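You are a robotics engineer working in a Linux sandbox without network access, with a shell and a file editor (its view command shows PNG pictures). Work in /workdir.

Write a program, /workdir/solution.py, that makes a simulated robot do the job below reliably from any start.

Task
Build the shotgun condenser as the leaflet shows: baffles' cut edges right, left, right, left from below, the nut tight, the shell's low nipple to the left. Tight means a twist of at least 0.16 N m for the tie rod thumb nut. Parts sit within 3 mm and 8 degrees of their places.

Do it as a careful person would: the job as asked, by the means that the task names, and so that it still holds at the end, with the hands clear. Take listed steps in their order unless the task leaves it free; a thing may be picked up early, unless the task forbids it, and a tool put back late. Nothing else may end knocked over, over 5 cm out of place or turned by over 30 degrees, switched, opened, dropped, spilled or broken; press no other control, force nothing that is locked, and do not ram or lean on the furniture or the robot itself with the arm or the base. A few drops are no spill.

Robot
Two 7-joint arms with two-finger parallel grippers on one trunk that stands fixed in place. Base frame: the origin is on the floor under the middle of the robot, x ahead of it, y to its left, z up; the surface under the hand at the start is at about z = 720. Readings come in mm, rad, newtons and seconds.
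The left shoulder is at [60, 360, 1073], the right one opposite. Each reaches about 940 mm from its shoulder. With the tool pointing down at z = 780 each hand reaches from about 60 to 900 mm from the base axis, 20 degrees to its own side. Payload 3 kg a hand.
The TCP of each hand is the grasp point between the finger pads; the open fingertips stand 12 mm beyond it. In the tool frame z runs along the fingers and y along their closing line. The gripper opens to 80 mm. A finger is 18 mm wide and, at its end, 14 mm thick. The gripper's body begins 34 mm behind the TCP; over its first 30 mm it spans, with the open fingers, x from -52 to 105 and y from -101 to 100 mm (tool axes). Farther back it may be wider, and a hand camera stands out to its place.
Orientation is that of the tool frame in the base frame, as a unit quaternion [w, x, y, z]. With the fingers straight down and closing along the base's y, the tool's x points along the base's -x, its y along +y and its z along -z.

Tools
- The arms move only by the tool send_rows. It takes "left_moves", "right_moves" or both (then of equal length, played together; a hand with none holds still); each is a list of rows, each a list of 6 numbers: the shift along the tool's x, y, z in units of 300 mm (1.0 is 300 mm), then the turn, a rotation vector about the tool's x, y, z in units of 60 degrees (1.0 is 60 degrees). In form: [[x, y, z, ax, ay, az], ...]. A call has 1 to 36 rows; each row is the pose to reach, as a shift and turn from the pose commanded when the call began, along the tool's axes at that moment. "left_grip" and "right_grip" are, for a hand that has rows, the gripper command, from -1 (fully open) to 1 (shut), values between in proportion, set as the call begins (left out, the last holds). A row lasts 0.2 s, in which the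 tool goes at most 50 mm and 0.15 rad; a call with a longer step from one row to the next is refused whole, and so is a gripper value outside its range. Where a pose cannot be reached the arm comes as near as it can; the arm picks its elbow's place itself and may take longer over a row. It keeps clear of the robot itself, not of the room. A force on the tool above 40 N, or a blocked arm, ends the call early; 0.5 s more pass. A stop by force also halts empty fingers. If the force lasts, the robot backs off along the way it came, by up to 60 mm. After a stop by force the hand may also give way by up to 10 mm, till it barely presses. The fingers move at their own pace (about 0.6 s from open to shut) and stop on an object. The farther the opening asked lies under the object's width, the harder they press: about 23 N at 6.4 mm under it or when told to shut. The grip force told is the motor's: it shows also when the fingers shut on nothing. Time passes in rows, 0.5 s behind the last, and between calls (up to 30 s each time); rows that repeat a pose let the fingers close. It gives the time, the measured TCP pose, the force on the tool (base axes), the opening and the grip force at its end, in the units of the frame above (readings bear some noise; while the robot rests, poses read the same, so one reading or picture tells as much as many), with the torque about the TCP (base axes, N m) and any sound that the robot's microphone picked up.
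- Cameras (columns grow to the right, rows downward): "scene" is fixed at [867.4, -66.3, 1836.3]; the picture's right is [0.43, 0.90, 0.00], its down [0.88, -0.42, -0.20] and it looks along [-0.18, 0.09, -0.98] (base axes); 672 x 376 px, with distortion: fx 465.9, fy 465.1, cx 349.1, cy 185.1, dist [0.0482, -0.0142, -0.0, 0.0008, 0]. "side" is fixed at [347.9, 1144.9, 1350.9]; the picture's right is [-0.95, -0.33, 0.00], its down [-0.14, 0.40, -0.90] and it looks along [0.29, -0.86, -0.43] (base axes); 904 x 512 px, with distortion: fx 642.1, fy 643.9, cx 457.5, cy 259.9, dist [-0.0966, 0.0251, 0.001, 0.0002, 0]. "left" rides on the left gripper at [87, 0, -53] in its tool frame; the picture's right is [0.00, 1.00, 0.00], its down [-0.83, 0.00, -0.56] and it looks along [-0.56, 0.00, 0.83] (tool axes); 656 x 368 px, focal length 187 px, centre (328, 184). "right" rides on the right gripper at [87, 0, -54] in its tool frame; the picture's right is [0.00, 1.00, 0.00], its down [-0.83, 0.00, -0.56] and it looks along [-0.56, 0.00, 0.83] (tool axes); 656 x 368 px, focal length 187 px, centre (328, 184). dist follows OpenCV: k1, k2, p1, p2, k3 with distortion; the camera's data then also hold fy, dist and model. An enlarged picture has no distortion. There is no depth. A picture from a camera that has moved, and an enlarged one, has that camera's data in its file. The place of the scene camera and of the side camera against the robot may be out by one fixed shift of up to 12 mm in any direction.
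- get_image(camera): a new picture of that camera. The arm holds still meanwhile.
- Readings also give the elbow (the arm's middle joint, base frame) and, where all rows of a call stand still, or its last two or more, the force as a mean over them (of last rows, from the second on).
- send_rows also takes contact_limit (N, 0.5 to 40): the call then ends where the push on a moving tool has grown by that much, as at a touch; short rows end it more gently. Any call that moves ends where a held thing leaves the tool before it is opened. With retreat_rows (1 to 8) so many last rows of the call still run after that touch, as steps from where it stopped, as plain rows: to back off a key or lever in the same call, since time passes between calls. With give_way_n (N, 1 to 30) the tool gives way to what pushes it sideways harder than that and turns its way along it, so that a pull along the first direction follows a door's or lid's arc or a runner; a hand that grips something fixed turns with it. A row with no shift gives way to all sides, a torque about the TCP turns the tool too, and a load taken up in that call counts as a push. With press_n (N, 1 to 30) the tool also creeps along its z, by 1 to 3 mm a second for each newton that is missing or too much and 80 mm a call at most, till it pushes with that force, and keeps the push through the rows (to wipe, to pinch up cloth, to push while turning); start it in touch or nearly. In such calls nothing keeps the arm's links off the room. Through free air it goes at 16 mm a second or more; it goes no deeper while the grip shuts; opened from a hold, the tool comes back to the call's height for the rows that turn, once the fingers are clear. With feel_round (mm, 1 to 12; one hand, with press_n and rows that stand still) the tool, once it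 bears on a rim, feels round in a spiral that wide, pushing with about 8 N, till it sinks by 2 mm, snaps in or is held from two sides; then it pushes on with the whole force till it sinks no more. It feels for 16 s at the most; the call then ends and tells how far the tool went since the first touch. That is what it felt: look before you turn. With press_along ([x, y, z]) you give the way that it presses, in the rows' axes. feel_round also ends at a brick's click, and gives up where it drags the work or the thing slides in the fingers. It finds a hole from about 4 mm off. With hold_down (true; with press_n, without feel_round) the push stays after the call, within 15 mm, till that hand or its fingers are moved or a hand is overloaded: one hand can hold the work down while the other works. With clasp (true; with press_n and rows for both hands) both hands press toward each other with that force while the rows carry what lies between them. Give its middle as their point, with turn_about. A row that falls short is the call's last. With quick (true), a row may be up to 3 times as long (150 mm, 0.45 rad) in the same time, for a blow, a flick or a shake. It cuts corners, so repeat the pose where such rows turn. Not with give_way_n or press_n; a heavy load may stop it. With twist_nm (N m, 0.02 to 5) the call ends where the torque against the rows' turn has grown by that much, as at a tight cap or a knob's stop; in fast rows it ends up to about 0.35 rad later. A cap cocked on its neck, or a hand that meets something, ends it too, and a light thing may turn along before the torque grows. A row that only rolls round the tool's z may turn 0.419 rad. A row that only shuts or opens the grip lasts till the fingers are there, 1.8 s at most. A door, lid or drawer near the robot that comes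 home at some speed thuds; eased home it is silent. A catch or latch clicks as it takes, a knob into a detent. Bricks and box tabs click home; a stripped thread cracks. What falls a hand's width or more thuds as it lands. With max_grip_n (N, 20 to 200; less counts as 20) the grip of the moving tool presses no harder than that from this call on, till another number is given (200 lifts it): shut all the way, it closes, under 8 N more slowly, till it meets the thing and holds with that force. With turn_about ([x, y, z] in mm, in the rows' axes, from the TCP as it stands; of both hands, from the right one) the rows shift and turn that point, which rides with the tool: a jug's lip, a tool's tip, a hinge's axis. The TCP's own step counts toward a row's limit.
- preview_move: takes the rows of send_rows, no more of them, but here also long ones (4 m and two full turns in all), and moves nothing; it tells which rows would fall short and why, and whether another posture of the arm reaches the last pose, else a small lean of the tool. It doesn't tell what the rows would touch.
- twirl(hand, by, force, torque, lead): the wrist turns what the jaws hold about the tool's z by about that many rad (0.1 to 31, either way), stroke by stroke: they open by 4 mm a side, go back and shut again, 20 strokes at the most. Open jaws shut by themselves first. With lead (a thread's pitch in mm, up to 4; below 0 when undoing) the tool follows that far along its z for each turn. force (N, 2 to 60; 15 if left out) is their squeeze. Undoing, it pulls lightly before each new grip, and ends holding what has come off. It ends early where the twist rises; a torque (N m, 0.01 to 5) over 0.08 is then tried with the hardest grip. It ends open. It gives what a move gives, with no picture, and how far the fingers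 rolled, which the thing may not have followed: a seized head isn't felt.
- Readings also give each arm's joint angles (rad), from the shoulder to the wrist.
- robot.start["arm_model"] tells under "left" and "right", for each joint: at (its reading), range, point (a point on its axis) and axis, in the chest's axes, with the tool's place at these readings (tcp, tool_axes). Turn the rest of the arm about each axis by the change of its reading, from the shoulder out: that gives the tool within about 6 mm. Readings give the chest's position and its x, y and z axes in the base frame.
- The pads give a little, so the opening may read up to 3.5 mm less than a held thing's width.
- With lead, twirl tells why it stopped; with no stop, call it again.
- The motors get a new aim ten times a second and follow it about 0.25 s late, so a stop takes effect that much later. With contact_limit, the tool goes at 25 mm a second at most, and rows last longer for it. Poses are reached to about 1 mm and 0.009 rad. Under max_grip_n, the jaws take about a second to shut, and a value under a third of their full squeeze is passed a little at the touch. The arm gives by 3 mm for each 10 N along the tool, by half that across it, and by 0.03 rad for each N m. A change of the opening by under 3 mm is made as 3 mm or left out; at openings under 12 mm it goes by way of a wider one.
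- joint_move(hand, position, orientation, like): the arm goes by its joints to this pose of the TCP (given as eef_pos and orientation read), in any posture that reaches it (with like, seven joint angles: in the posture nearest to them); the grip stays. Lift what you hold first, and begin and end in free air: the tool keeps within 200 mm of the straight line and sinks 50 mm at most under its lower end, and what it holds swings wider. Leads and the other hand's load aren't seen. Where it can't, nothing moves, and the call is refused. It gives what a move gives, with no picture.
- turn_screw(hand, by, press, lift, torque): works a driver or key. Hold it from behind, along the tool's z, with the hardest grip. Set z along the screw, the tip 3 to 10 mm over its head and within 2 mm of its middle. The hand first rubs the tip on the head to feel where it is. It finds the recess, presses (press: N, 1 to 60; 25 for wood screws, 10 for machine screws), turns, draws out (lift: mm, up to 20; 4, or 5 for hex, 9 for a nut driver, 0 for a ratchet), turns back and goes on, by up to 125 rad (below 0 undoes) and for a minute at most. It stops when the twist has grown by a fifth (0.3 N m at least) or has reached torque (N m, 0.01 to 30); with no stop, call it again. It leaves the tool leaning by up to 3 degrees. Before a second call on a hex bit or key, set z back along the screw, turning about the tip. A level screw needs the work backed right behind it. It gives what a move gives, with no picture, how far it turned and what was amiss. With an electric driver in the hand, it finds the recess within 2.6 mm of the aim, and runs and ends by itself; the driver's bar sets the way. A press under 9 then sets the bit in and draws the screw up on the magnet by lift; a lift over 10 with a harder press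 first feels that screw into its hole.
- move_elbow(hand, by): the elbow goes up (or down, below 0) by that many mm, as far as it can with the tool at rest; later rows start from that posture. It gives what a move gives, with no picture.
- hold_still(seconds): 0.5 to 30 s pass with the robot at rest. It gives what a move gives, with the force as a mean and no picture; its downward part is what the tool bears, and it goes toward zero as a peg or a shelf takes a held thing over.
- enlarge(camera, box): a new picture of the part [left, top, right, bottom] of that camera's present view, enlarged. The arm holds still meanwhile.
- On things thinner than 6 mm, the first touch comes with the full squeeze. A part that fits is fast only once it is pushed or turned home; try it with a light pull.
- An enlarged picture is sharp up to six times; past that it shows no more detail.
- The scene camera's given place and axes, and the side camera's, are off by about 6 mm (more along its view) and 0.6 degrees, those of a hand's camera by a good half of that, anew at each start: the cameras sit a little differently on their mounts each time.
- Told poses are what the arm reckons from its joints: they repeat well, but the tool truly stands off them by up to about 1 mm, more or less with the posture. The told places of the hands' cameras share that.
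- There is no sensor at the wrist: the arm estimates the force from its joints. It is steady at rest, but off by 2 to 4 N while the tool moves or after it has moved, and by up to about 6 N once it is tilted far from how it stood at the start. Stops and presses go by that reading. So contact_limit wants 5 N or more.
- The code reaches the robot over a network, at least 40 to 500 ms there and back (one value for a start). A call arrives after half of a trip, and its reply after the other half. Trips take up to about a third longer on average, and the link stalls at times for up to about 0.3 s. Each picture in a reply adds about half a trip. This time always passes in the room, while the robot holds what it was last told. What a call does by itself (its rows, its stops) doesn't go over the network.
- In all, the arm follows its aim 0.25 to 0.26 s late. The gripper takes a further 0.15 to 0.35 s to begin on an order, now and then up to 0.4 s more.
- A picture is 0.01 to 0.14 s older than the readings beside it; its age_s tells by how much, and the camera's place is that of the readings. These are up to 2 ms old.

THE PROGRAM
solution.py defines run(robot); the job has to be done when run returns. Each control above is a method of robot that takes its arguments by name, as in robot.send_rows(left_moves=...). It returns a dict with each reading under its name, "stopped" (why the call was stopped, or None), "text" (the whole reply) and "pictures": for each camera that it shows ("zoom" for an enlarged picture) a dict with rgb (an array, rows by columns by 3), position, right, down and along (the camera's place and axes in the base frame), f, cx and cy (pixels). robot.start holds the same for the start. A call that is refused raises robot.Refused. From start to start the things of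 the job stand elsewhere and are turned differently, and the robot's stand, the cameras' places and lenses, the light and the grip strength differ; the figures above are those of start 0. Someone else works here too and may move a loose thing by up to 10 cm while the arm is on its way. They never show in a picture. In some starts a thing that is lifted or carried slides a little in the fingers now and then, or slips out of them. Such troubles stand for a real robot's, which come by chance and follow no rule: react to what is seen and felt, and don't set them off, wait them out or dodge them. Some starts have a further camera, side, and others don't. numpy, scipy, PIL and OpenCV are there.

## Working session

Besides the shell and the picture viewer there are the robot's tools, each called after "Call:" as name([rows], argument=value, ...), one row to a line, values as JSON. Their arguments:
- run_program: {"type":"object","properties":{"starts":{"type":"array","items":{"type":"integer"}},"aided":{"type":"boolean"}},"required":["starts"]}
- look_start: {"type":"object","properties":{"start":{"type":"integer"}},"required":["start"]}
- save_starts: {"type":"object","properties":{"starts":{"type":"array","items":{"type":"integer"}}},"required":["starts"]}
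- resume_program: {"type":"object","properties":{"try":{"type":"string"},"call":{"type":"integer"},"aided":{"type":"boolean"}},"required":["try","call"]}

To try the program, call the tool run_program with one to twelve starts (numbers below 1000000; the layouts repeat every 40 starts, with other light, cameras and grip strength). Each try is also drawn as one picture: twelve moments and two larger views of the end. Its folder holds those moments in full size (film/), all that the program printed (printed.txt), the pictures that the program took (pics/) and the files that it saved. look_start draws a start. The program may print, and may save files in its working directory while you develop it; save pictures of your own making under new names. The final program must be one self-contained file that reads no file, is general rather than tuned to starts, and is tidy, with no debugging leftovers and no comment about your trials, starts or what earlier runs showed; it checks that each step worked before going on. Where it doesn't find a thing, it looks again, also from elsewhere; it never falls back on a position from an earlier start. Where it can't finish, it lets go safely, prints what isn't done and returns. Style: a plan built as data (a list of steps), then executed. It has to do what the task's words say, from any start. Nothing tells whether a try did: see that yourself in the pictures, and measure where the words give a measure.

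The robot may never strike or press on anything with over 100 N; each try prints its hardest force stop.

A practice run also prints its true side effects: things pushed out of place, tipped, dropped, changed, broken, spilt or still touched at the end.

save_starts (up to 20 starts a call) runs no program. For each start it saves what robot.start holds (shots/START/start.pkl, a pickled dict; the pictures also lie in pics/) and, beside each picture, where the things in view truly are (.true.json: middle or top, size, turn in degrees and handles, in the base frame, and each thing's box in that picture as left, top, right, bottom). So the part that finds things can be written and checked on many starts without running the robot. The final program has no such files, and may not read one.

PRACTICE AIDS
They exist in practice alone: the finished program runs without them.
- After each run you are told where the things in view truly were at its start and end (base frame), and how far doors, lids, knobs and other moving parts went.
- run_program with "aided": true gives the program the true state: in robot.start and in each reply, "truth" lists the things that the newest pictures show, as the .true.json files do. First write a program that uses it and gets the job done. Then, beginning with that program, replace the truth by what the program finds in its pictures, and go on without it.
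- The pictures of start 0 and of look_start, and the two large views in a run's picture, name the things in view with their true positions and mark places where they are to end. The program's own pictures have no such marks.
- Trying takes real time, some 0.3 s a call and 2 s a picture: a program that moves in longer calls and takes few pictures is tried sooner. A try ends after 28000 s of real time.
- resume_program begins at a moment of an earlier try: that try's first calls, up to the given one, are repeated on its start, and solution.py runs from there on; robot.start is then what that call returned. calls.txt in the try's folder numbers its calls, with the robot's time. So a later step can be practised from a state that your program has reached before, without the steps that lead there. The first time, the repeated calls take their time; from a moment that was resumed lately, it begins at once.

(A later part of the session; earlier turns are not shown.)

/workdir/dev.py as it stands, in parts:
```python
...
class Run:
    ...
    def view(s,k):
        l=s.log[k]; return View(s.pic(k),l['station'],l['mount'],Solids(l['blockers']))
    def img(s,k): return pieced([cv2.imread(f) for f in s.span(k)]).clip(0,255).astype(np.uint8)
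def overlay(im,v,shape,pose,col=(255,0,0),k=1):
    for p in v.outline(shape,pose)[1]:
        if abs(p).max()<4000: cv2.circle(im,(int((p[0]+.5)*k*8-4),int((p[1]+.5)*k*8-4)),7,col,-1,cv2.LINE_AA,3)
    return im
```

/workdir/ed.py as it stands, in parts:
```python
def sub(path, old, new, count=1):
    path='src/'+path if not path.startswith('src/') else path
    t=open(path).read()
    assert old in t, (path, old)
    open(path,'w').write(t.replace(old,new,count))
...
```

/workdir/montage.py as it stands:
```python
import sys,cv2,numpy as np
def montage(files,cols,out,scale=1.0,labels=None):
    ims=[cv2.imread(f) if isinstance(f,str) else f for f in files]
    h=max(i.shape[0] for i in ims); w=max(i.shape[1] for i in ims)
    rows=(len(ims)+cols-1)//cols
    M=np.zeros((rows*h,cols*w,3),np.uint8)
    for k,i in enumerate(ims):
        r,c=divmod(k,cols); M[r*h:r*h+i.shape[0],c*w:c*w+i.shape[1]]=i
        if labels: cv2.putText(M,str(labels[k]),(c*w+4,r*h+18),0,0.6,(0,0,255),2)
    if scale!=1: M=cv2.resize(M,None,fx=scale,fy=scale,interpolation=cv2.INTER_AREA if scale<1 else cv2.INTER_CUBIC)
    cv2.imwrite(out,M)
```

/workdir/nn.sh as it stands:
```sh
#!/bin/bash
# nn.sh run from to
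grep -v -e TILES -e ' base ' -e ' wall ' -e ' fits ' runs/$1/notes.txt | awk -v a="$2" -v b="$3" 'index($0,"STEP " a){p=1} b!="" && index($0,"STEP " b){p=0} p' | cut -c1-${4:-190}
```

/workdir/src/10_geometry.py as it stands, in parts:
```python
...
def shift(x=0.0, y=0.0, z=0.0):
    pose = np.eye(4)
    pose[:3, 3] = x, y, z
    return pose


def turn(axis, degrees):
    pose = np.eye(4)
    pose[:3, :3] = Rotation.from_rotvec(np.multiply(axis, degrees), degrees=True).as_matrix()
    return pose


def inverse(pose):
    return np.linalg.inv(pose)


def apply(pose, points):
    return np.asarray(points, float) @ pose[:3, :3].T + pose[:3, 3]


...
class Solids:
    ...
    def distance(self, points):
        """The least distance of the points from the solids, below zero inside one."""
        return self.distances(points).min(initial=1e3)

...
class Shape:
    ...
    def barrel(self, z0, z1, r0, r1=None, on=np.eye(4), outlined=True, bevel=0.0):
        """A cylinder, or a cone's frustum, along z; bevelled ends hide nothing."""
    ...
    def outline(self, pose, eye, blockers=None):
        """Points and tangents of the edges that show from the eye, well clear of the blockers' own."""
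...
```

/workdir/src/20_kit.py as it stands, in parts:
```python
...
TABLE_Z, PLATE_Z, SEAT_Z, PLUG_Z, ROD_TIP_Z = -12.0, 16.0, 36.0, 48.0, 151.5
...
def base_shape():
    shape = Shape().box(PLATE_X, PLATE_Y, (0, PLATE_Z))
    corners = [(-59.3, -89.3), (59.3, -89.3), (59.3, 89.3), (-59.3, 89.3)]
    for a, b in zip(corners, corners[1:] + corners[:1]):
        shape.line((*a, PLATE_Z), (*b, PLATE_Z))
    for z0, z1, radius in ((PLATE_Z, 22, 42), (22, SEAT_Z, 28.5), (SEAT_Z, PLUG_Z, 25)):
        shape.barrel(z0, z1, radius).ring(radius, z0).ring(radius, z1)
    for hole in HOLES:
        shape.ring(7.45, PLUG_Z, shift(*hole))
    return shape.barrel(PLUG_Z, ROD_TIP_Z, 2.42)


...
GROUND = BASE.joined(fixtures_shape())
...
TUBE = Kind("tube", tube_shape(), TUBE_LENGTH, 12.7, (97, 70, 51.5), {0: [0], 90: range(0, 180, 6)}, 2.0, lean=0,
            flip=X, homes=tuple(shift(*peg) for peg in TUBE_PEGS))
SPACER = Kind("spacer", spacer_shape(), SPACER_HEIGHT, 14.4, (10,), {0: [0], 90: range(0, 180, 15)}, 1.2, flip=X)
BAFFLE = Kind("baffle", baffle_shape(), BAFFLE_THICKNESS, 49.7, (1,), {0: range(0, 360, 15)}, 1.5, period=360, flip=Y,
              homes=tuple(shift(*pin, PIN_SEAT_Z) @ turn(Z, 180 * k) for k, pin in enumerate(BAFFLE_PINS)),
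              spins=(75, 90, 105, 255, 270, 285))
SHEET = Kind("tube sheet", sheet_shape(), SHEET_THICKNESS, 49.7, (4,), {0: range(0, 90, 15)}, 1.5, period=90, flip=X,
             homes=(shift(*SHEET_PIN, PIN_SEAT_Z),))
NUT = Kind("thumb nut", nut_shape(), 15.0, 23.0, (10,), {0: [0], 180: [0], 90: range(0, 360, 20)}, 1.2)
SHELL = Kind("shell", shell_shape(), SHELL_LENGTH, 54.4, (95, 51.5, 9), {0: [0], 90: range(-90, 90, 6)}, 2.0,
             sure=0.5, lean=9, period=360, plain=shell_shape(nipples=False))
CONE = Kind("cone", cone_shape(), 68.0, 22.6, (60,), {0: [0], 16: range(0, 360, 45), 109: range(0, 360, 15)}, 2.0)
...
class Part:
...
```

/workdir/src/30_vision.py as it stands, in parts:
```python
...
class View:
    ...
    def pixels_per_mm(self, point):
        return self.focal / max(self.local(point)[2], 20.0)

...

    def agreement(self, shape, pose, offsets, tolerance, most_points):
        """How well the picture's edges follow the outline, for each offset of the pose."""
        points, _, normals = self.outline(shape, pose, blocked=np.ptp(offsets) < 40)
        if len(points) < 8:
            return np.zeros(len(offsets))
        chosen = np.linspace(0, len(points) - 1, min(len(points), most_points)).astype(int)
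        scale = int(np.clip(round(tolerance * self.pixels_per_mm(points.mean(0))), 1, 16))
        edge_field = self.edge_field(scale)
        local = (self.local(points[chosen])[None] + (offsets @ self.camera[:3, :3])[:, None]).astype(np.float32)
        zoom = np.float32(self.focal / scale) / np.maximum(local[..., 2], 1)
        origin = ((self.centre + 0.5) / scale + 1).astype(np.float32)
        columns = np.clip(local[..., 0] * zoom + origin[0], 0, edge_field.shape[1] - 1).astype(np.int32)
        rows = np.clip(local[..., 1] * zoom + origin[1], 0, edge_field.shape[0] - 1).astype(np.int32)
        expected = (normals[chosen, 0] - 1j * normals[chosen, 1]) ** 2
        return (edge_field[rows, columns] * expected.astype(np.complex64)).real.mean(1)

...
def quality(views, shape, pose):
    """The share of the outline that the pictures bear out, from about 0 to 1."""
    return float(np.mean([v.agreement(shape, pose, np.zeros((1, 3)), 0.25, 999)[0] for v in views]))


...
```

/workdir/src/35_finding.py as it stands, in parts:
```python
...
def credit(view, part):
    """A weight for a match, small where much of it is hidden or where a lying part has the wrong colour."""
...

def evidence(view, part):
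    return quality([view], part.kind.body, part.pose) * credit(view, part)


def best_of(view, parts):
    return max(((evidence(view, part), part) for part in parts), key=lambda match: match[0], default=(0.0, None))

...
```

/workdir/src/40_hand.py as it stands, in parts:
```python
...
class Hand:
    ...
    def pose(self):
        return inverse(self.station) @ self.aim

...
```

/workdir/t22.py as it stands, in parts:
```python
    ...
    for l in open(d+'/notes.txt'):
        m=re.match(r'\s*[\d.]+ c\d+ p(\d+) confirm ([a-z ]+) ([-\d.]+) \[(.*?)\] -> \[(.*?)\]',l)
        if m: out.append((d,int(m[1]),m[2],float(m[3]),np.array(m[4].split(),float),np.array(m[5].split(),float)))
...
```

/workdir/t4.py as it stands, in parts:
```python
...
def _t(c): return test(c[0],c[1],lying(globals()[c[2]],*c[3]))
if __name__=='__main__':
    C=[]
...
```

```bash
cd /workdir && for s in 10 2 7; do echo "== $s"; grep -e STEP -e MISHAP -e choose -e INJECT -e " AT " -e REVIEW runs/015_start$s/notes.txt | awk 'index($0,"STEP spacer 1"){p=1} p' | cut -c1-130 | uniq -f 3 | head -48; done
```

```text
== 10
 223.3 c151 p65 STEP spacer 1
 223.3 c151 p65 choose -7.04 left [-37.0 338.2 0.0 0.0 -0.0 -0.0] pick [-0.00 0.00 0.00] hold [0.00 0.00 17.00] 0 open 26.4 drop [
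 250.7 c166 p69 STEP baffle 1, cut edge right
 250.7 c166 p69 choose 4.58 left [-0.2 215.3 12.0 -0.0 0.0 -179.9] pick [-90.00 -0.00 -0.00] hold [0.00 0.00 5.00] 0 open 61.7 dro
 281.0 c184 p73 STEP spacer 2
 281.0 c184 p73 choose 7.43 left [-133.9 453.7 -12.0 0.0 0.0 -0.0] pick [-0.00 -0.00 0.00] hold [0.00 0.00 17.00] 0 open 26.4 drop
 312.6 c203 p78 STEP baffle 2, cut edge left
 312.6 c203 p78 choose 10.92 left [-0.0 135.5 12.0 -0.0 0.0 0.1] pick [-75.00 0.00 -0.00] hold [0.00 0.00 5.00] 0 open 61.7 drop [
 339.5 c221 p82 STEP spacer 3
 339.5 c221 p82 choose 7.66 left [-91.0 409.9 0.0 0.0 -0.0 -0.0] pick [-0.00 0.00 0.00] hold [0.00 0.00 17.00] 0 open 26.4 drop [-
 366.0 c236 p86 STEP baffle 3, cut edge right
 366.0 c236 p86 choose 5.21 left [-0.3 375.0 12.0 -0.0 0.0 -179.8] pick [-90.00 -0.00 -0.00] hold [0.00 0.00 5.00] 0 open 61.7 dro
 394.5 c254 p90 STEP spacer 4
 394.5 c254 p90 choose 7.89 left [-87.6 64.9 0.0 -0.0 -0.0 0.0] pick [-30.00 0.00 -0.00] hold [0.00 0.00 17.00] 0 open 26.4 drop [
 417.9 c269 p94 STEP baffle 4, cut edge left
 417.9 c269 p94 choose 11.49 left [-0.0 295.2 12.0 0.0 0.0 0.2] pick [-75.00 -0.00 -0.00] hold [0.00 0.00 5.00] 0 open 61.7 drop [
 445.5 c287 p98 STEP spacer 5
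 445.5 c287 p98 choose 6.96 left [-97.4 -23.8 0.0 -0.0 -0.0 0.0] pick [-15.00 0.00 -0.00] hold [0.00 0.00 17.00] 0 open 26.4 drop 
 459.2 c292 p99 MISHAP stopped in row 10 (left hand): the held thing left the tool; the commanded pose is now the measured one
 459.2 c292 p99 AT [-74.00 -19.00 134.00] low 126
 508.6 c318 p116 MISHAP no hold on the spacer is to be had
== 2
 479.3 c246 p132 STEP spacer 1
 479.3 c246 p132 choose -6.8 left [-9.6 177.4 0.0 0.0 -0.0 0.0] pick [-90.00 -0.00 0.00] hold [0.00 0.00 17.00] 0 open 26.4 drop [
 494.9 c249 p133 choose -6.19 left [-13.3 181.9 0.0 -0.0 -0.0 -0.0] pick [-105.00 0.00 0.00] hold [0.00 0.00 17.00] 0 open 26.4 dr
 520.8 c264 p137 STEP baffle 1, cut edge right
 520.8 c264 p137 choose 5.25 left [0.3 215.2 12.0 0.0 0.0 -180.0] pick [-90.00 -0.00 0.00] hold [0.00 0.00 5.00] 0 open 61.7 drop 
 538.7 c270 p138 INJECT row 10 of 16
 538.7 c270 p138 MISHAP injected drop
 538.7 c270 p138 AT [0.00 84.00 143.00] low 142
 573.9 c284 p148 choose 0.4 left [0.3 135.5 12.0 -0.0 -0.0 0.0] pick [75.00 -0.00 -0.00] hold [0.80 2.90 5.00] 0 open 61.7 drop [-
 580.0 c286 p149 MISHAP the baffle is no longer where it was
 588.6 c290 p151 choose 5.93 left [-0.0 375.0 12.0 -0.0 -0.0 -179.9] pick [-90.00 0.00 -0.00] hold [0.00 0.00 5.00] 0 open 61.7 dr
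 624.2 c308 p155 STEP spacer 2
 624.2 c308 p155 choose 5.41 left [-103.5 251.1 0.0 -0.0 -0.0 -0.0] pick [-15.00 0.00 0.00] hold [0.00 0.00 17.00] 0 open 26.4 dro
 653.8 c323 p159 STEP baffle 2, cut edge left
 653.8 c323 p159 choose 12.19 left [0.1 295.2 12.0 -0.0 0.0 0.1] pick [-75.00 -0.00 -0.00] hold [0.00 0.00 5.00] 0 open 61.7 drop 
 686.8 c341 p163 STEP spacer 3
 686.8 c341 p163 choose 7.35 left [97.8 411.1 0.0 0.0 -0.0 0.0] pick [0.00 0.00 0.00] hold [0.00 0.00 17.00] 0 open 26.4 drop [-0.
 719.8 c360 p168 STEP baffle 3, cut edge right
 719.8 c360 p168 choose 15.58 left [1.5 115.6 10.3 -5.2 -33.6 174.3] pick [-107.00 -6.00 -3.00] hold [-0.50 -1.90 7.70] 16 open 61
 740.4 c366 p169 INJECT row 13 of 15
 740.4 c366 p169 MISHAP injected drop
 740.4 c366 p169 AT [0.00 0.00 173.00] low 172
 759.4 c380 p172 MISHAP the baffle is not on its seat
 784.2 c391 p179 choose 63.18 left [-8.9 117.1 0.0 0.0 0.0 9.0] pick [-81.00 -0.00 -0.00] hold [0.00 0.00 12.90] 0 open 61.7 drop 
 793.7 c393 p180 choose 48.99 left [-8.6 114.8 3.5 8.7 -2.7 5.7] pick [-99.00 -1.00 1.00] hold [0.30 1.30 10.40] 8 open 61.7 drop 
 825.5 c405 p184 choose 75.0 left [45.0 135.0 0.0 -0.0 -0.0 75.0] pick [180.00 -0.00 0.00] hold [0.00 0.00 12.90] 0 open 55.7 drop
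 862.2 c423 p188 STEP spacer 4
 862.2 c423 p188 choose 8.54 left [-90.4 197.3 0.0 -0.0 -0.0 0.0] pick [15.00 0.00 -0.00] hold [0.00 0.00 17.00] 0 open 26.4 drop 
 880.1 c429 p189 INJECT row 9 of 19
 880.1 c429 p189 MISHAP injected drop
 880.1 c429 p189 AT [-31.00 153.00 119.00] low 111
 912.1 c454 p209 REVIEW moved []
 946.0 c472 p224 choose 5.57 left [-36.0 172.9 0.0 0.0 -0.0 0.0] pick [-15.00 0.00 0.00] hold [0.00 0.00 17.00] 0 open 26.4 drop [
 970.4 c487 p228 STEP baffle 4, cut edge left
 970.4 c487 p228 choose 57.64 left [1.3 58.7 16.0 -0.0 -0.0 178.2] pick [-60.00 36.00 -0.00] hold [-0.10 -0.00 16.00] 36 open 61.5
 988.0 c492 p229 MISHAP the fingers closed on nothing
1005.8 c500 p234 choose 58.19 left [-13.7 54.5 16.0 0.0 0.0 -165.3] pick [-75.00 36.00 -0.00] hold [-0.00 -0.00 16.00] 36 open 61.
1039.0 c510 p236 choose 76.82 left [-126.4 -118.1 0.1 0.0 0.2 -120.3] pick [165.00 0.00 -0.00] hold [0.00 0.00 12.90] 0 open 61.7 
1076.8 c529 p240 STEP spacer 5
1094.0 c532 p241 MISHAP no hold on the spacer is to be had
1140.6 c543 p245 MISHAP the spacer is no longer where it was
1182.7 c564 p260 MISHAP no hold on the spacer is to be had
== 7
 335.6 c202 p96 STEP spacer 1
 335.6 c202 p96 choose -7.56 left [-80.1 213.8 0.0 -0.0 -0.0 -0.0] pick [-30.00 0.00 0.00] hold [0.00 0.00 17.00] 0 open 26.4 drop
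 351.7 c208 p97 INJECT row 9 of 19
 351.7 c208 p97 MISHAP injected drop
 351.7 c208 p97 AT [-28.00 151.00 96.00] low 89
 370.0 c225 p110 choose -6.99 left [-33.8 178.2 0.0 0.0 -0.0 0.0] pick [-90.00 -0.00 0.00] hold [0.00 0.00 17.00] 0 open 26.4 drop
 398.9 c245 p115 STEP baffle 1, cut edge right
 398.9 c245 p115 choose 4.49 left [-0.2 215.1 12.0 0.0 0.0 -179.8] pick [-90.00 -0.00 0.00] hold [0.00 0.00 5.00] 0 open 61.7 drop
 418.6 c251 p116 INJECT row 14 of 16
 418.6 c251 p116 MISHAP injected drop
 418.6 c251 p116 AT [-0.00 -0.00 174.00] low 173
 434.3 c265 p119 MISHAP the baffle is not on its seat
 463.7 c276 p126 choose 5.05 left [-0.5 375.1 12.0 0.0 0.0 -179.8] pick [-90.00 -0.00 0.00] hold [0.00 0.00 5.00] 0 open 61.7 drop
 496.6 c294 p130 STEP spacer 2
 496.6 c294 p130 choose 5.82 left [-65.5 406.7 0.0 0.0 0.0 0.0] pick [-15.00 -0.00 0.00] hold [0.00 0.00 17.00] 0 open 26.4 drop [
 514.2 c300 p131 INJECT row 11 of 24
 514.2 c300 p131 MISHAP injected drop
 514.2 c300 p131 AT [-21.00 217.00 47.00] low 40
 545.5 c321 p148 choose 5.94 left [62.5 419.1 0.0 0.0 -0.0 -0.0] pick [-0.00 0.00 0.00] hold [0.00 0.00 17.00] 0 open 26.4 drop [-
 568.9 c337 p152 STEP baffle 2, cut edge left
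 568.9 c337 p152 choose 12.42 left [0.0 135.2 12.0 -0.0 -0.0 0.1] pick [-75.00 0.00 0.00] hold [0.00 0.00 5.00] 0 open 61.7 drop [
 595.8 c355 p156 STEP spacer 3
 595.8 c355 p156 choose 7.92 left [-75.0 175.9 0.0 -0.0 -0.0 0.0] pick [-90.00 0.00 0.00] hold [0.00 0.00 17.00] 0 open 26.4 drop 
 609.6 c360 p157 MISHAP stopped in row 11 (left hand): the held thing left the tool; the commanded pose is now the measured one
 609.6 c360 p157 AT [-29.00 124.00 54.00] low 47
 637.8 c385 p177 choose 8.95 left [-90.5 439.5 -12.0 0.0 -0.0 -0.0] pick [-90.00 -0.00 0.00] hold [0.00 0.00 17.00] 0 open 26.4 dr
 661.4 c401 p181 STEP baffle 3, cut edge right
 661.4 c401 p181 choose 68.54 left [0.1 53.8 20.2 -0.1 15.0 179.3] pick [-90.00 26.00 0.00] hold [0.00 2.70 11.60] 16 open 61.7 dr
 689.0 c415 p184 STEP spacer 4
 689.0 c415 p184 choose 91.92 left [-47.9 297.0 7.0 -1.6 90.0 1.6] pick [2.00 -45.00 0.00] hold [-8.80 0.00 11.10] 45 open 26.4 dr
 718.3 c434 p189 STEP baffle 4, cut edge left
 718.3 c434 p189 choose 12.93 left [-0.4 295.1 12.0 0.0 -0.0 0.2] pick [-75.00 -0.00 0.00] hold [0.00 0.00 5.00] 0 open 61.7 drop 
 725.1 c436 p190 choose 12.69 left [-1.1 294.3 12.0 0.0 0.0 6.0] pick [-69.00 -0.00 0.00] hold [0.00 0.00 5.00] 0 open 61.7 drop [
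 747.8 c452 p193 STEP spacer 5
 787.9 c465 p199 MISHAP the spacer is no longer where it was
 816.8 c487 p215 MISHAP no hold on the spacer is to be had
 935.3 c527 p231 MISHAP the spacer is no longer where it was
 979.9 c559 p252 REVIEW moved []
1102.7 c626 p299 MISHAP no hold on the spacer is to be had
```

```bash
cd /workdir && ./nn.sh 015_start2 "spacer 4" "baffle 4" 200 | head -50; ./nn.sh 015_start2 "spacer 5" "" 200 | head -8
```

```text
 862.2 c423 p188 STEP spacer 4
 862.2 c423 p188 choose 8.54 left [-90.4 197.3 0.0 -0.0 -0.0 0.0] pick [15.00 0.00 -0.00] hold [0.00 0.00 17.00] 0 open 26.4 drop [-0.00 -0.00 0.00] [0.00 0.00 140.50] seat 0
 870.5 c425 p189 confirm spacer 0.93 [-90.4 197.3 0.0 -0.0 -0.0 0.0] -> [-91.5 196.8 0.0 0.0 -0.0 0.0]
 875.7 c427 p189 gap 13.8 41.5
 875.7 c427 p189 convey [45, 45, 45, 47, 128, 142, 142, 144, 176, 182, 182, 182]
 880.1 c429 p189 INJECT row 9 of 19
 880.1 c429 p189 MISHAP injected drop
 880.1 c429 p189 AT [-31.00 153.00 119.00] low 111
 885.3 c434 p191 leads spacer [0] [(0.94, [-36, 173, 8]), (0.92, [-36, 172, 8]), (0.92, [-36, 172, 8]), (0.64, [8, 72, 24]), (0.6, [-13, 72, 24]), (0.54, [74, 180, 24]), (0.51, [23, 26, 24]), (0.5, [-
 885.3 c435 p192 confirm spacer 0.94 [-35.9 172.5 0.0 -0.0 -0.0 0.0] -> [-35.9 172.7 0.0 -0.0 -0.0 -0.0]
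 885.3 c436 p193 confirm spacer 0.93 [-35.9 172.5 0.0 -0.0 -0.0 0.0] -> [-35.8 172.7 0.0 -0.0 -0.0 -0.0]
 885.3 c437 p194 confirm spacer 0.94 [-35.9 172.5 0.0 -0.0 -0.0 0.0] -> [-35.9 172.6 0.0 -0.0 -0.0 -0.0]
 885.3 c438 p195 confirm spacer 0.55 [8.1 71.7 16.0 -0.0 0.0 -0.0] -> [8.1 71.9 16.0 -0.0 0.0 0.0]
 885.3 c439 p196 confirm spacer 0.53 [-13.1 72.2 16.0 -0.0 0.0 -0.0] -> [-13.1 72.5 16.0 -0.0 0.0 0.0]
 885.3 c440 p197 confirm spacer 0.43 [73.9 179.6 16.0 0.0 -0.0 0.0] -> [74.6 178.6 16.0 0.0 -0.0 0.0]
 885.3 c441 p198 confirm spacer 0.42 [22.9 26.4 16.0 0.0 0.0 0.0] -> [23.1 26.4 16.0 0.0 0.0 -0.0]
 885.3 c442 p199 confirm spacer 0.49 [-5.2 137.0 16.0 -0.0 0.0 -0.0] -> [-3.4 131.1 23.0 -70.8 68.3 70.8]
 885.3 c442 p199 leads spacer [90] [(0.83, [22, 27, 23]), (0.82, [23, 26, 23]), (0.82, [23, 26, 23]), (0.68, [-35, 2, 23]), (0.64, [30, 17, 22]), (0.6, [-32, 174, 7]), (0.58, [-34, 173, 7]), (0.52, [1
 885.3 c443 p200 confirm spacer 0.8 [17.1 21.0 23.0 -37.8 84.1 37.8] -> [17.7 20.6 23.0 -37.1 84.3 37.1]
 885.3 c444 p201 confirm spacer 0.8 [17.6 20.5 23.0 -37.3 84.3 37.3] -> [17.6 20.6 23.0 -36.6 84.5 36.6]
 885.3 c445 p202 confirm spacer 0.81 [17.5 20.6 23.0 -37.2 84.3 37.2] -> [17.7 20.6 23.0 -36.9 84.4 36.9]
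 885.3 c446 p203 confirm spacer 0.7 [-41.9 1.5 21.7 -3.7 80.3 4.2] -> [-41.9 1.1 22.9 -3.8 80.3 4.3]
 885.3 c447 p204 confirm spacer 0.93 [-29.5 166.6 7.0 -83.6 58.7 83.6] -> [-35.9 172.7 0.0 -0.0 -0.0 0.0]
 885.3 c448 p205 confirm spacer 0.93 [-30.4 166.1 7.0 -89.1 53.9 89.1] -> [-35.8 172.7 0.0 -0.0 -0.0 -0.0]
 885.3 c449 p206 confirm spacer 0.45 [5.7 67.1 23.0 -45.9 81.3 45.9] -> [6.4 66.4 23.0 -41.2 83.0 41.2]
 909.4 c451 p207 confirm spacer 0.93 [-35.9 172.7 0.0 -0.0 -0.0 -0.0] -> [-36.4 173.1 0.0 0.0 -0.0 0.0]
 912.1 c453 p208 confirm baffle 0.98 [1.2 58.7 16.0 -0.0 -0.0 178.3] -> [1.3 58.7 16.0 -0.0 -0.0 178.2]
 912.1 c454 p209 confirm spacer 0.94 [-36.4 173.1 0.0 0.0 -0.0 0.0] -> [-36.0 172.9 0.0 0.0 -0.0 0.0]
 912.1 c454 p209 REVIEW moved []
 916.1 c457 p211 leads spacer [0] [(0.45, [-2, 300, 20]), (0.44, [9, 85, 24]), (0.42, [-13, 86, 24])]
 916.1 c458 p212 confirm spacer 0.41 [-2.4 299.8 12.0 -0.0 0.0 0.0] -> [-2.8 300.4 12.0 -0.0 0.0 0.0]
 916.1 c459 p213 confirm spacer 0.42 [9.1 85.2 16.0 -0.0 0.0 -0.0] -> [19.9 65.3 23.0 -96.2 46.9 96.2]
 916.1 c460 p214 confirm spacer 0.59 [-13.4 86.0 16.0 -0.0 -0.0 -0.0] -> [-11.3 79.9 12.0 0.0 0.0 -0.0]
 916.1 c460 p214 leads spacer [90] [(0.69, [32, 14, 23]), (0.69, [-35, 5, 23]), (0.68, [32, 14, 23]), (0.68, [-35, 5, 23]), (0.53, [15, 72, 23]), (0.48, [-11, 71, 23]), (0.46, [-4, 223, 19]), (0.45, [
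 916.1 c461 p215 confirm spacer 0.6 [24.7 11.9 23.0 -14.8 89.1 14.8] -> [24.9 12.4 23.0 -14.3 89.2 14.3]
 916.1 c462 p216 confirm spacer 0.58 [-42.2 4.7 23.0 -4.6 89.9 4.6] -> [-42.2 6.5 23.0 -4.4 89.9 4.4]
 916.1 c463 p217 confirm spacer 0.61 [24.8 11.6 23.0 -14.7 89.1 14.7] -> [24.8 12.6 23.0 -14.1 89.2 14.1]
 916.1 c464 p218 confirm spacer 0.67 [-42.1 4.3 23.0 -4.8 89.9 4.8] -> [-41.9 4.2 23.0 -4.3 89.9 4.3]
 916.1 c465 p219 confirm spacer 0.39 [19.0 65.8 23.0 -93.5 49.7 93.5] -> [18.8 64.4 23.0 -90.5 52.6 90.5]
 916.1 c466 p220 confirm spacer 0.38 [-10.8 63.6 23.0 -71.0 68.2 71.0] -> [-10.5 62.8 23.0 -73.5 66.5 73.5]
 916.1 c467 p221 confirm spacer 0.41 [-1.2 215.6 19.0 -83.8 58.6 83.8] -> [-2.4 223.7 12.0 -0.0 0.0 0.0]
 916.1 c468 p222 confirm spacer 0.44 [-3.8 291.9 19.0 -67.6 70.3 67.6] -> [-2.6 300.3 12.0 -0.0 0.0 0.0]
 941.2 c470 p223 confirm spacer 0.15 [-41.9 4.2 23.0 -4.3 89.9 4.3] -> [-43.0 4.2 23.0 4.5 89.9 -4.5]
 946.0 c472 p224 confirm spacer 0.75 [-41.9 4.2 23.0 -4.3 89.9 4.3] -> [-41.4 -3.9 23.0 -5.2 89.9 5.2]
 946.0 c472 p224 choose 5.57 left [-36.0 172.9 0.0 0.0 -0.0 0.0] pick [-15.00 0.00 0.00] hold [0.00 0.00 17.00] 0 open 26.4 drop [0.00 -0.00 0.00] [0.00 0.00 140.50] seat 0
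 952.0 c474 p225 confirm spacer 0.9 [-36.0 172.9 0.0 0.0 -0.0 0.0] -> [-36.4 172.8 0.0 0.0 -0.0 0.0]
 957.0 c476 p225 gap 14.6 41.5
 957.0 c476 p225 convey [41, 128, 141, 142, 146, 177, 182, 182, 182]
 961.3 c480 p226 miss [0.12 1.32 7.70] [-0.20 -0.12 -0.40]
 966.5 c481 p226 lowered -0.0 [-1.1, -0.8, 1.0]
1076.8 c529 p240 STEP spacer 5
1094.0 c532 p241 confirm spacer 0.65 [-41.4 -3.9 23.0 -5.2 89.9 5.2] -> [-42.1 0.1 23.0 2.3 90.0 -2.3]
1094.0 c532 p241 MISHAP no hold on the spacer is to be had
1108.3 c535 p242 confirm spacer 0.64 [-42.1 0.1 23.0 2.3 90.0 -2.3] -> [-42.0 -1.2 23.0 1.2 90.0 -1.2]
1108.3 c535 p242 MISHAP no hold on the spacer is to be had
1121.6 c538 p243 confirm spacer 0.68 [-42.0 -1.2 23.0 1.2 90.0 -1.2] -> [-41.1 6.9 23.0 7.3 89.8 -7.3]
1136.1 c541 p244 confirm spacer 0.04 [-41.1 6.9 23.0 7.3 89.8 -7.3] -> [-39.7 0.9 23.0 3.2 90.0 -3.2]
1140.6 c543 p245 confirm spacer 0.57 [-41.1 6.9 23.0 7.3 89.8 -7.3] -> [-41.6 3.1 23.0 -1.3 90.0 1.3]
```

```bash
cd /workdir && cat > t28.py <<'EOF'
from dev import *
import re
KINDS={k.name:k for k in (TUBE,SPACER,BAFFLE,SHEET,NUT,SHELL,CONE)}
def pose_of(v): return shift(*v[:3])@turn(v[3:],1.0)
def confirms(d):
    out={}
    for l in open(d+'/notes.txt'):
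        m=re.match(r'\s*[\d.]+ c\d+ p(\d+) confirm ([a-z ]+) ([-\d.]+) \[(.*?)\] -> \[(.*?)\]',l)
        if m: out[int(m[1])]=(m[2],float(m[3]),pose_of(np.array(m[4].split(),float)),pose_of(np.array(m[5].split(),float)))
    return out
if __name__=='__main__':
    ims=[];lab=[]
    for a in sys.argv[1:]:
        s,k=a.split(':'); k=int(k); d='runs/'+s.replace('/','_start'); r=Run(d); c=confirms(d).get(k); im=r.img(k).copy()
        if c: overlay(im,r.view(k),KINDS[c[0]].body,c[3],(0,255,0))
        ims.append(im); lab.append(f'{a} '+(f'{c[0]} {c[1]}' if c else ''))
    montage(ims,3,'v/a.png',0.7,lab)
EOF
python3 t28.py 015/4:61 015/4:43 015/4:136 015/4:146 015/4:155 015/4:157
```

```text
(no output)
```

View /workdir/v/a.png

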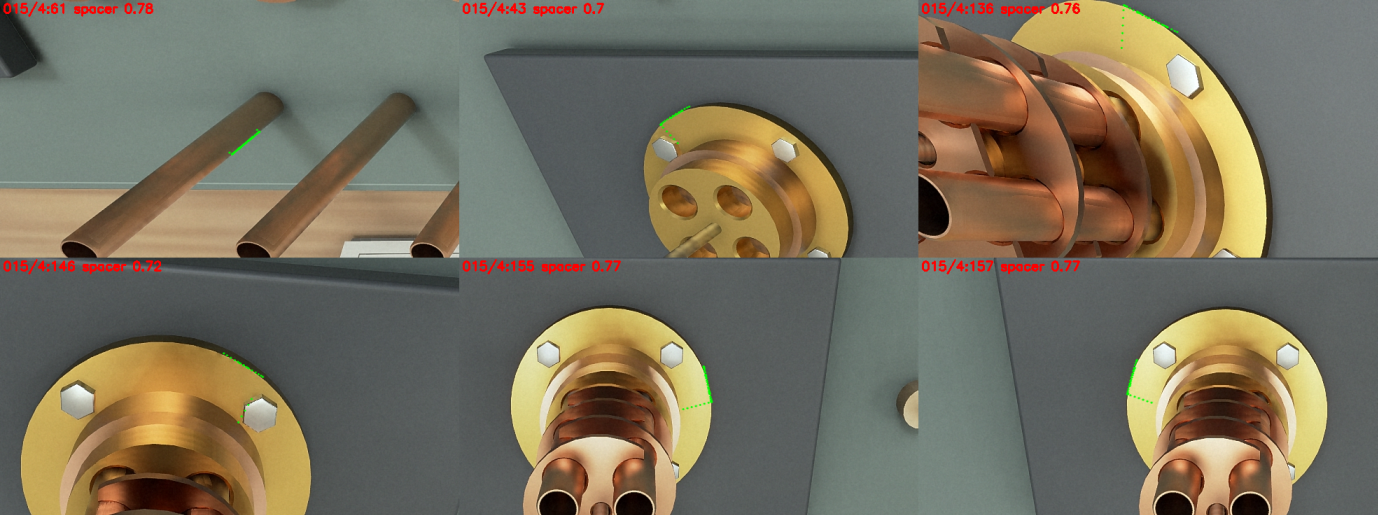

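```bash
cd /workdir && ls shots/4 shots/4/pics | head -20; python3 - <<'EOF'
import json,glob
f=sorted(glob.glob('/workdir/shots/4/pics/*.true.json'))
print(f)
d=json.load(open(f[0])); print(type(d)); print(str(d)[:700])
EOF
cat runs/015_start4/printed.txt | tail -5; python3 t28.py 015/4:32 015/4:33 015/4:34 015/4:35 015/4:57 015/4:58 015/4:59 015/4:60
```

```text
shots/4:
pics
start.pkl

shots/4/pics:
000_left.json
000_left.png
000_left.true.json
000_right.json
000_right.png
000_right.true.json
000_scene.json
000_scene.png
000_scene.true.json
000_side.json
000_side.png
000_side.true.json
['/workdir/shots/4/pics/000_left.true.json', '/workdir/shots/4/pics/000_right.true.json', '/workdir/shots/4/pics/000_scene.true.json', '/workdir/shots/4/pics/000_side.true.json']
<class 'dict'>
{'time_s': 0.0, 'things': [{'name': 'vapour tube', 'centre': [715.0, 315.0, 783.0], 'size': [13.0, 13.0, 103.0], 'yaw': -90.0, 'tilt': 0, 'foot_top_z': [732.0, 835.0], 'box': [362, 205, 375, 240]}, {'name': 'vapour tube', 'centre': [715.0, 255.0, 783.0], 'size': [13.0, 13.0, 103.0], 'yaw': -90.0, 'tilt': 0, 'foot_top_z': [732.0, 835.0], 'box': [339, 205, 347, 240]}, {'name': 'vapour tube', 'centre': [715.0, 195.0, 783.0], 'size': [13.0, 13.0, 103.0], 'yaw': -90.0, 'tilt': 0, 'foot_top_z': [732.0, 835.0], 'box': [313, 205, 321, 240]}, {'name': 'vapour tube', 'centre': [715.0, 135.0, 783.0], 'size': [13.0, 13.0, 103.0], 'yaw': -90.0, 'tilt': 0, 'foot_top_z': [732.0, 835.0], 'box': [285, 205, 2
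spacer 5: no hold on the spacer is to be had
spacer 5: no hold on the spacer is to be had
spacer 5: no hold on the spacer is to be had
spacer 5: no hold on the spacer is to be had
Not done: spacer 5, tube sheet, thumb nut on the rod, thumb nut tight, shell, low nipple left, cone
```

View /workdir/v/a.png

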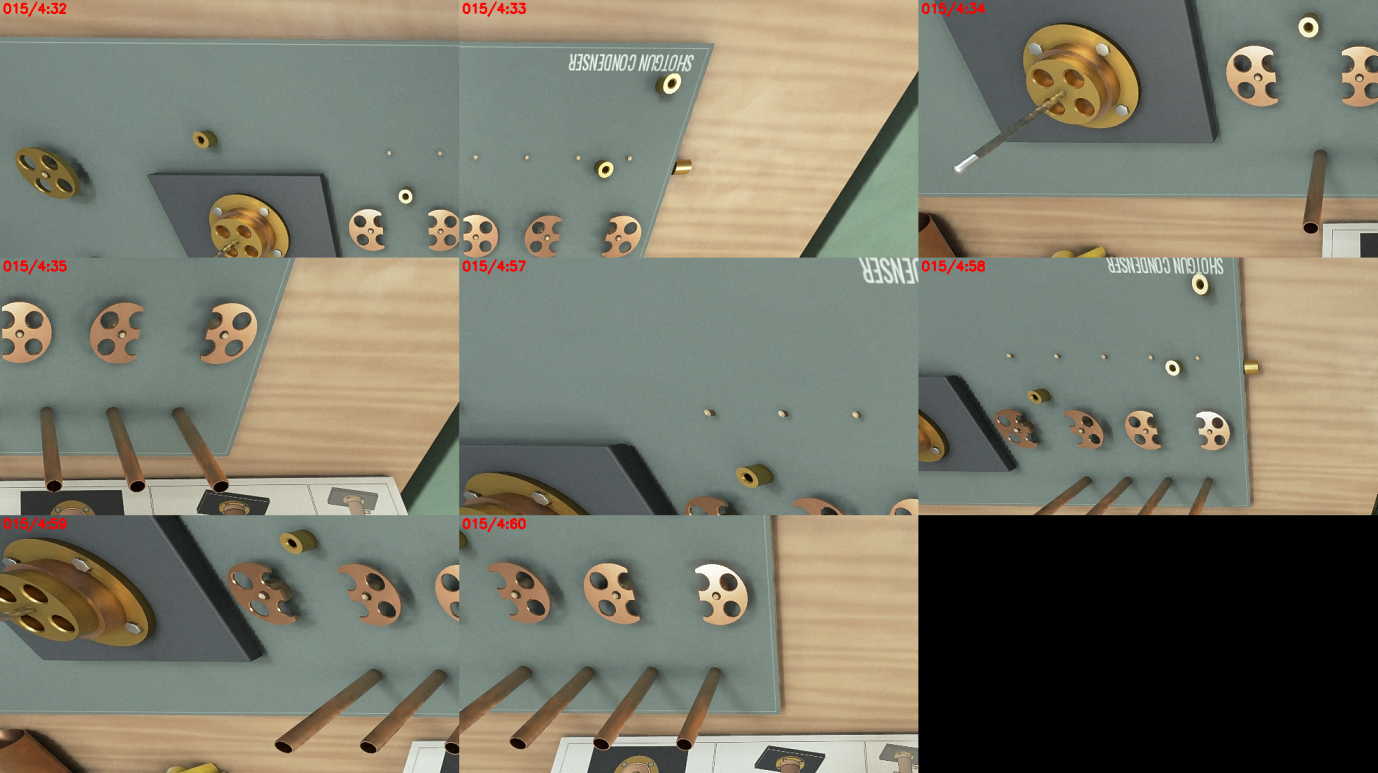

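```bash
cd /workdir && cat > t29.py <<'EOF'
from t28 import *
def truth(s):
    out={}
    for f in glob.glob(f'shots/{s%40}/pics/*.true.json'):
        for t in json.load(open(f))['things']: out[(t['name'],tuple(t['centre']))]=t
    return list(out.values())
if __name__=='__main__':
    for s in range(30):
        T=truth(s); b=[t for t in T if 'base' in t['name']]
        if s==0: print({t['name'] for t in T})
        c=np.array(b[0]['centre'][:2]+[732]) if b else 0
        print(s,[(t['name'][:6],(np.array(t['centre'])-c).astype(int).tolist(),t['tilt']) for t in T if t['tilt']>5 and 'leaf' not in t['name']])
EOF
python3 t29.py; grep -n "spacer" runs/013_start4/notes.txt | head -24 | cut -c1-200
```

```text
{'brass spacer', 'condenser shell', 'brass tube sheet', 'cut baffle', 'vapour tube', 'inlet cone'}
0 []
1 [('brass ', [660, 391, 727], 90), ('conden', [873, -269, 747], 90)]
2 []
3 []
4 [('brass ', [564, 384, 727], 90), ('conden', [844, -288, 747], 90)]
5 [('conden', [917, -320, 747], 90)]
6 [('inlet ', [788, -223, 761], 16)]
7 [('inlet ', [788, -546, 760], 15)]
8 [('inlet ', [837, -316, 761], 17)]
9 []
10 [('conden', [816, -397, 747], 90)]
11 []
12 []
13 [('inlet ', [799, -417, 762], 20)]
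14 []
15 []
16 [('inlet ', [888, -403, 761], 16)]
17 [('brass ', [810, 484, 727], 90)]
18 []
19 [('brass ', [729, 346, 727], 90)]
20 []
21 [('brass ', [645, 394, 727], 90)]
22 []
23 []
24 []
25 []
26 [('inlet ', [891, -316, 760], 15)]
27 [('inlet ', [701, -539, 760], 14)]
28 []
29 []
25:  61.9 c53 p34 leads spacer [0] [(0.91, [-72, 343, 8]), (0.91, [-72, 343, 8]), (0.9, [-142, 384, 8]), (0.89, [-40, 176, 8]), (0.84, [-93, -22, 7]), (0.65, [8, 282, 13]), (0.65, [7, 225, 13]), (0.6,
26:  61.9 c54 p35 confirm spacer 0.91 [-72.0 343.1 0.0 0.0 -0.0 -0.0] -> [-71.8 343.3 0.0 -0.0 -0.0 -0.0]
27:  61.9 c55 p36 confirm spacer 0.91 [-141.9 384.1 0.0 0.0 -0.0 -0.0] -> [-141.8 384.3 0.1 -0.0 0.0 0.0]
28:  61.9 c56 p37 confirm spacer 0.92 [-39.9 175.9 0.0 -0.0 -0.0 -0.0] -> [-39.8 176.2 0.0 -0.0 0.0 -0.0]
29:  61.9 c57 p38 confirm spacer 0.9 [-93.1 -22.1 -0.0 -0.0 0.0 -0.0] -> [-93.0 -21.8 0.1 -0.0 0.0 0.0]
30:  61.9 c57 p38 leads spacer [90] [(0.56, [-65, 429, -5]), (0.55, [-72, 429, -5]), (0.53, [-72, 341, 7]), (0.5, [113, 242, 7]), (0.49, [-92, -22, 7]), (0.44, [-70, 343, 7]), (0.43, [-144, 384, 7]), 
31:  61.9 c58 p39 confirm spacer 0.9 [-72.5 428.7 -5.0 -1.1 90.0 1.1] -> [-70.9 420.7 -5.0 -71.6 67.7 71.6]
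122: 223.8 c163 p64 STEP spacer 1
125: 230.4 c165 p65 confirm spacer 0.87 [-39.8 176.2 0.0 -0.0 0.0 -0.0] -> [-37.9 177.7 0.8 -0.0 0.0 -0.0]
127: 235.7 c167 p66 confirm spacer 0.88 [-37.9 177.7 0.8 -0.0 0.0 -0.0] -> [-38.5 178.6 0.7 -0.0 0.0 0.0]
157: 277.2 c203 p74 STEP spacer 2
161: 285.1 c205 p75 confirm spacer 0.9 [-141.8 384.3 0.1 -0.0 0.0 0.0] -> [-141.1 386.4 0.6 -0.0 -0.0 0.0]
259: 420.6 c314 p103 STEP spacer 3
262: 427.7 c316 p104 confirm spacer 0.87 [-93.0 -21.8 0.1 -0.0 0.0 0.0] -> [-91.4 -18.3 -0.2 -0.0 0.0 0.0]
294: 469.8 c352 p112 STEP spacer 4
297: 475.2 c354 p113 confirm spacer 0.87 [-71.8 343.3 0.0 -0.0 -0.0 -0.0] -> [-70.6 344.4 0.8 -0.0 0.0 -0.0]
355: 619.3 c424 p136 STEP spacer 5
358: 655.6 c427 p137 confirm spacer 0.88 [-70.9 420.7 -5.0 -71.6 67.7 71.6] -> [-72.6 422.8 -4.4 -71.6 67.7 71.6]
360: 661.0 c429 p138 confirm spacer 0.86 [-72.6 422.8 -4.4 -71.6 67.7 71.6] -> [-72.5 422.5 -4.8 -71.9 67.6 71.9]
410: 724.4 c497 p153 leads spacer [0] [(0.93, [-125, -2, 8]), (0.92, [-125, -2, 8]), (0.5, [-9, 129, 20]), (0.49, [-8, 127, 19])]
411: 724.4 c498 p154 confirm spacer 0.91 [-125.1 -1.7 0.0 -0.0 -0.0 -0.0] -> [-125.2 -2.0 0.0 -0.0 -0.0 -0.0]
413: 730.2 c500 p155 confirm spacer 0.86 [-125.2 -2.0 0.0 -0.0 -0.0 -0.0] -> [-123.5 -0.2 -0.2 0.0 -0.0 0.0]
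```

```bash
cd /workdir && cat ed.py && python3 - <<'EOF'
from ed import *
sub('src/30_vision.py','''    def agreement(self, shape, pose, offsets, tolerance, most_points):
        """How well the picture's edges follow the outline, for each offset of the pose."""
        points, _, normals = self.outline(shape, pose, blocked=np.ptp(offsets) < 40)
        if len(points) < 8:
            return np.zeros(len(offsets))
        chosen = np.linspace(0, len(points) - 1, min(len(points), most_points)).astype(int)
        scale = int(np.clip(round(tolerance * self.pixels_per_mm(points.mean(0))), 1, 16))
        edge_field = self.edge_field(scale)
        local = (self.local(points[chosen])[None] + (offsets @ self.camera[:3, :3])[:, None]).astype(np.float32)
''','''    def samples(self, shape, pose, spacing, blocked=True):
        """Points and normals of the outline, no closer in the picture than about the spacing."""
        points, pixels, normals = self.outline(shape, pose, blocked)
        cells = np.round(pixels / (spacing * self.pixels_per_mm(pose[:3, 3])))
        chosen = np.sort(np.unique(cells @ (1, 1e4), return_index=True)[1])
        return points[chosen], normals[chosen]

    def agreement(self, shape, pose, offsets, tolerance, most_points):
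        """How well the picture's edges follow the outline, for each offset of the pose."""
        points, normals = self.samples(shape, pose, tolerance, blocked=np.ptp(offsets) < 40)
        chosen = np.linspace(0, len(points) - 1, min(len(points), most_points)).astype(int)
        return self.support(points[chosen], normals[chosen], offsets, tolerance)

    def support(self, points, normals, offsets, tolerance):
        """How well the picture has edges at the points, for each offset of them."""
        if len(points) < 8:
            return np.zeros(len(offsets))
        scale = int(np.clip(round(tolerance * self.pixels_per_mm(points.mean(0))), 1, 16))
        edge_field = self.edge_field(scale)
        local = (self.local(points)[None] + (offsets @ self.camera[:3, :3])[:, None]).astype(np.float32)
''')
sub('src/30_vision.py','''(normals[chosen, 0] - 1j * normals[chosen, 1]) ** 2''','''(normals[:, 0] - 1j * normals[:, 1]) ** 2''')
sub('src/35_finding.py','''def evidence(view, part):
    return quality([view], part.kind.body, part.pose) * credit(view, part)
''','''def evidence(view, part):
    """How surely the picture shows the part, from about 0 to 1; a scrap of its outline counts for little."""
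    whole, shown = (view.samples(part.kind.body, part.pose, 2.0, blocked) for blocked in (False, True))
    share = len(shown[0]) / max(len(whole[0]), 1)
    return float(view.support(*shown, np.zeros((1, 3)), 0.25)[0]) * min(1.0, share / 0.55) * credit(view, part)
''')
sub('src/10_geometry.py' if False else 'src/20_kit.py','''    return shape.barrel(PLUG_Z, ROD_TIP_Z, 2.42)''','''    return shape.barrel(0, 22, 41.5, outlined=False).barrel(PLUG_Z, ROD_TIP_Z, 2.42)''')
EOF
cat > t30.py <<'EOF'
"""label confirm cases and score them with the present evidence"""
from t29 import *
NAMES={'brass spacer':'spacer','condenser shell':'shell','brass tube sheet':'tube sheet','cut baffle':'baffle','vapour tube':'tube','inlet cone':'cone'}
def labelled(d):
    s=int(d.split('start')[1]); r=Run(d); C=confirms(d); st=r.log[-1]['station']; real=[]
    for t in truth(s):
        if t['name'] in NAMES: real.append((NAMES[t['name']],apply(inverse(st),t['centre'])))
    last=None
    for l in open(d+'/notes.txt'):
        m=re.match(r'\s*[\d.]+ c\d+ p(\d+) (confirm|gap) ([\d.]*)',l)
        if m and m[2]=='confirm': last=int(m[1])
        if m and m[2]=='gap' and last in C and float(m[3])>5: real.append((C[last][0],Part(KINDS[C[last][0]],C[last][3]).middle))
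    for k,c in C.items():
        if c[1]>=0.87: real.append((c[0],Part(KINDS[c[0]],c[3]).middle))
    return r,{k:(c,any(n==c[0] and np.linalg.norm(p-Part(KINDS[n],c[3]).middle)<7 for n,p in real)) for k,c in C.items()}
if __name__=='__main__':
    out=[]
    for d in sorted(glob.glob('runs/01[45]_start*'))[int(sys.argv[1])::2]:
        r,L=labelled(d); seen=set()
        for k,(c,real) in L.items():
            key=(c[0],tuple((c[3][:3,3]/4).round()),round(c[1],1))
            if c[1]<0.45 or key in seen or k>=len(r.log): continue
            seen.add(key); p=Part(KINDS[c[0]],c[3])
            try: v=r.view(k)
            except Exception: continue
            out.append((d,k,c[0],p.lies,real,c[1],evidence(v,p),GROUND.solids.distance(p.cloud)))
    pickle.dump(out,open(f'ev{sys.argv[1]}.pkl','wb'))
EOF
cat > t31.py <<'EOF'
import pickle,numpy as np
o=pickle.load(open('ev0.pkl','rb'))+pickle.load(open('ev1.pkl','rb')); B=[-1,.3,.4,.45,.5,.55,.6,.65,.7,.75,.8,.9,1.01]
print(B)
for key in sorted({(c[2],c[3],c[4]) for c in o}):
    s=np.array([c[5:8] for c in o if (c[2],c[3],c[4])==key]); print('%-28s'%str(key),np.histogram(s[:,0],B)[0],np.histogram(s[:,1]*(s[:,2]>-4),B)[0])
EOF
time (python3 t30.py 0 & python3 t30.py 1; wait); python3 t31.py
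```

```text
def sub(path, old, new, count=1):
    path='src/'+path if not path.startswith('src/') else path
    t=open(path).read()
    assert old in t, (path, old)
    open(path,'w').write(t.replace(old,new,count))
def between(path, a, b, new):
    path='src/'+path if not path.startswith('src/') else path
    t=open(path).read()
    i=t.index(a); j=t.index(b,i) if b else len(t)
    open(path,'w').write(t[:i]+new+t[j:])
[-1, 0.3, 0.4, 0.45, 0.5, 0.55, 0.6, 0.65, 0.7, 0.75, 0.8, 0.9, 1.01]
('baffle', np.False_, False) [0 0 0 1 1 1 0 0 0 0 0 0] [0 0 0 1 0 2 0 0 0 0 0 0]
('baffle', np.False_, True)  [  0   0   0   1   1   0   0   0   3  25  72 134] [  1   0   1   0   1   4   4   7   5  24  60 129]
('cone', np.False_, True)    [ 0  0  0  0  0  0  0  0  5  8 16  5] [ 0  0  0  0  0  0  0  3  5  7 13  6]
('cone', np.True_, False)    [0 0 0 1 0 0 0 0 0 0 0 0] [0 1 0 0 0 0 0 0 0 0 0 0]
('shell', np.False_, True)   [ 0  0  0  0  0  1  0  1  9 14  9  1] [ 0  0  0  0  0  1  1  1  8 14 10  0]
('shell', np.True_, False)   [0 0 0 1 0 0 0 0 0 0 0 0] [1 0 0 0 0 0 0 0 0 0 0 0]
('shell', np.True_, True)    [0 0 0 0 0 0 1 2 1 2 0 0] [0 0 0 1 0 0 1 1 2 1 0 0]
('spacer', np.False_, False) [ 0  0  0 19  5  9  4  1  0  0  0  0] [13  1  3  8  3  3  4  2  1  0  0  0]
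('spacer', np.False_, True)  [  0   0   0   0   1   0   0   0   0   0  70 126] [  1   1   0   0   1   0   0   3   1   2  46 142]
('spacer', np.True_, False)  [ 0  0  0 30 26 15 18 15 31 25  9  0] [142  15   6   3   1   0   0   0   0   1   1   0]
('spacer', np.True_, True)   [0 0 0 0 0 0 1 3 2 3 2 1] [2 0 0 1 1 0 0 1 1 3 2 1]
('thumb nut', np.False_, False) [0 0 0 0 0 0 0 0 0 0 9 0] [0 0 0 0 0 0 0 0 0 6 3 0]
('thumb nut', np.False_, True) [ 0  0  0  0  0  0  0  0  0  2 28  1] [ 0  0  0  0  0  0  1  0  0  5 25  0]
('thumb nut', np.True_, False) [0 0 0 4 2 2 2 1 0 0 0 0] [6 5 0 0 0 0 0 0 0 0 0 0]
('tube', np.False_, False)   [ 0  0  0 38 14 11 11  4  4  4  4  0] [10 11  4 12  9 20  6  7  6  5  0  0]
('tube', np.False_, True)    [ 0  0  0  0  0  0  1  1  0  4 92 59] [  6   0   0   0   0   0   0   0   5  10 117  19]
('tube', np.True_, False)    [  0   0   0 103  67  39  11   3   3   4   1   0] [75 25 13 15 14 15 38 27  6  0  3  0]
('tube', np.True_, True)     [0 0 0 0 2 0 6 4 2 8 8 0] [ 0  0  0  0  0  0  2  2  5  6 15  0]
('tube sheet', np.False_, False) [0 0 0 2 0 1 0 0 0 0 0 0] [3 0 0 0 0 0 0 0 0 0 0 0]
('tube sheet', np.False_, True) [ 0  0  0  0  0  0  0  0  0  1  2 41] [ 1  0  0  0  0  0  0  0  1  2  2 38]
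real	0m26.439s
user	0m44.661s
sys	0m4.136s
```

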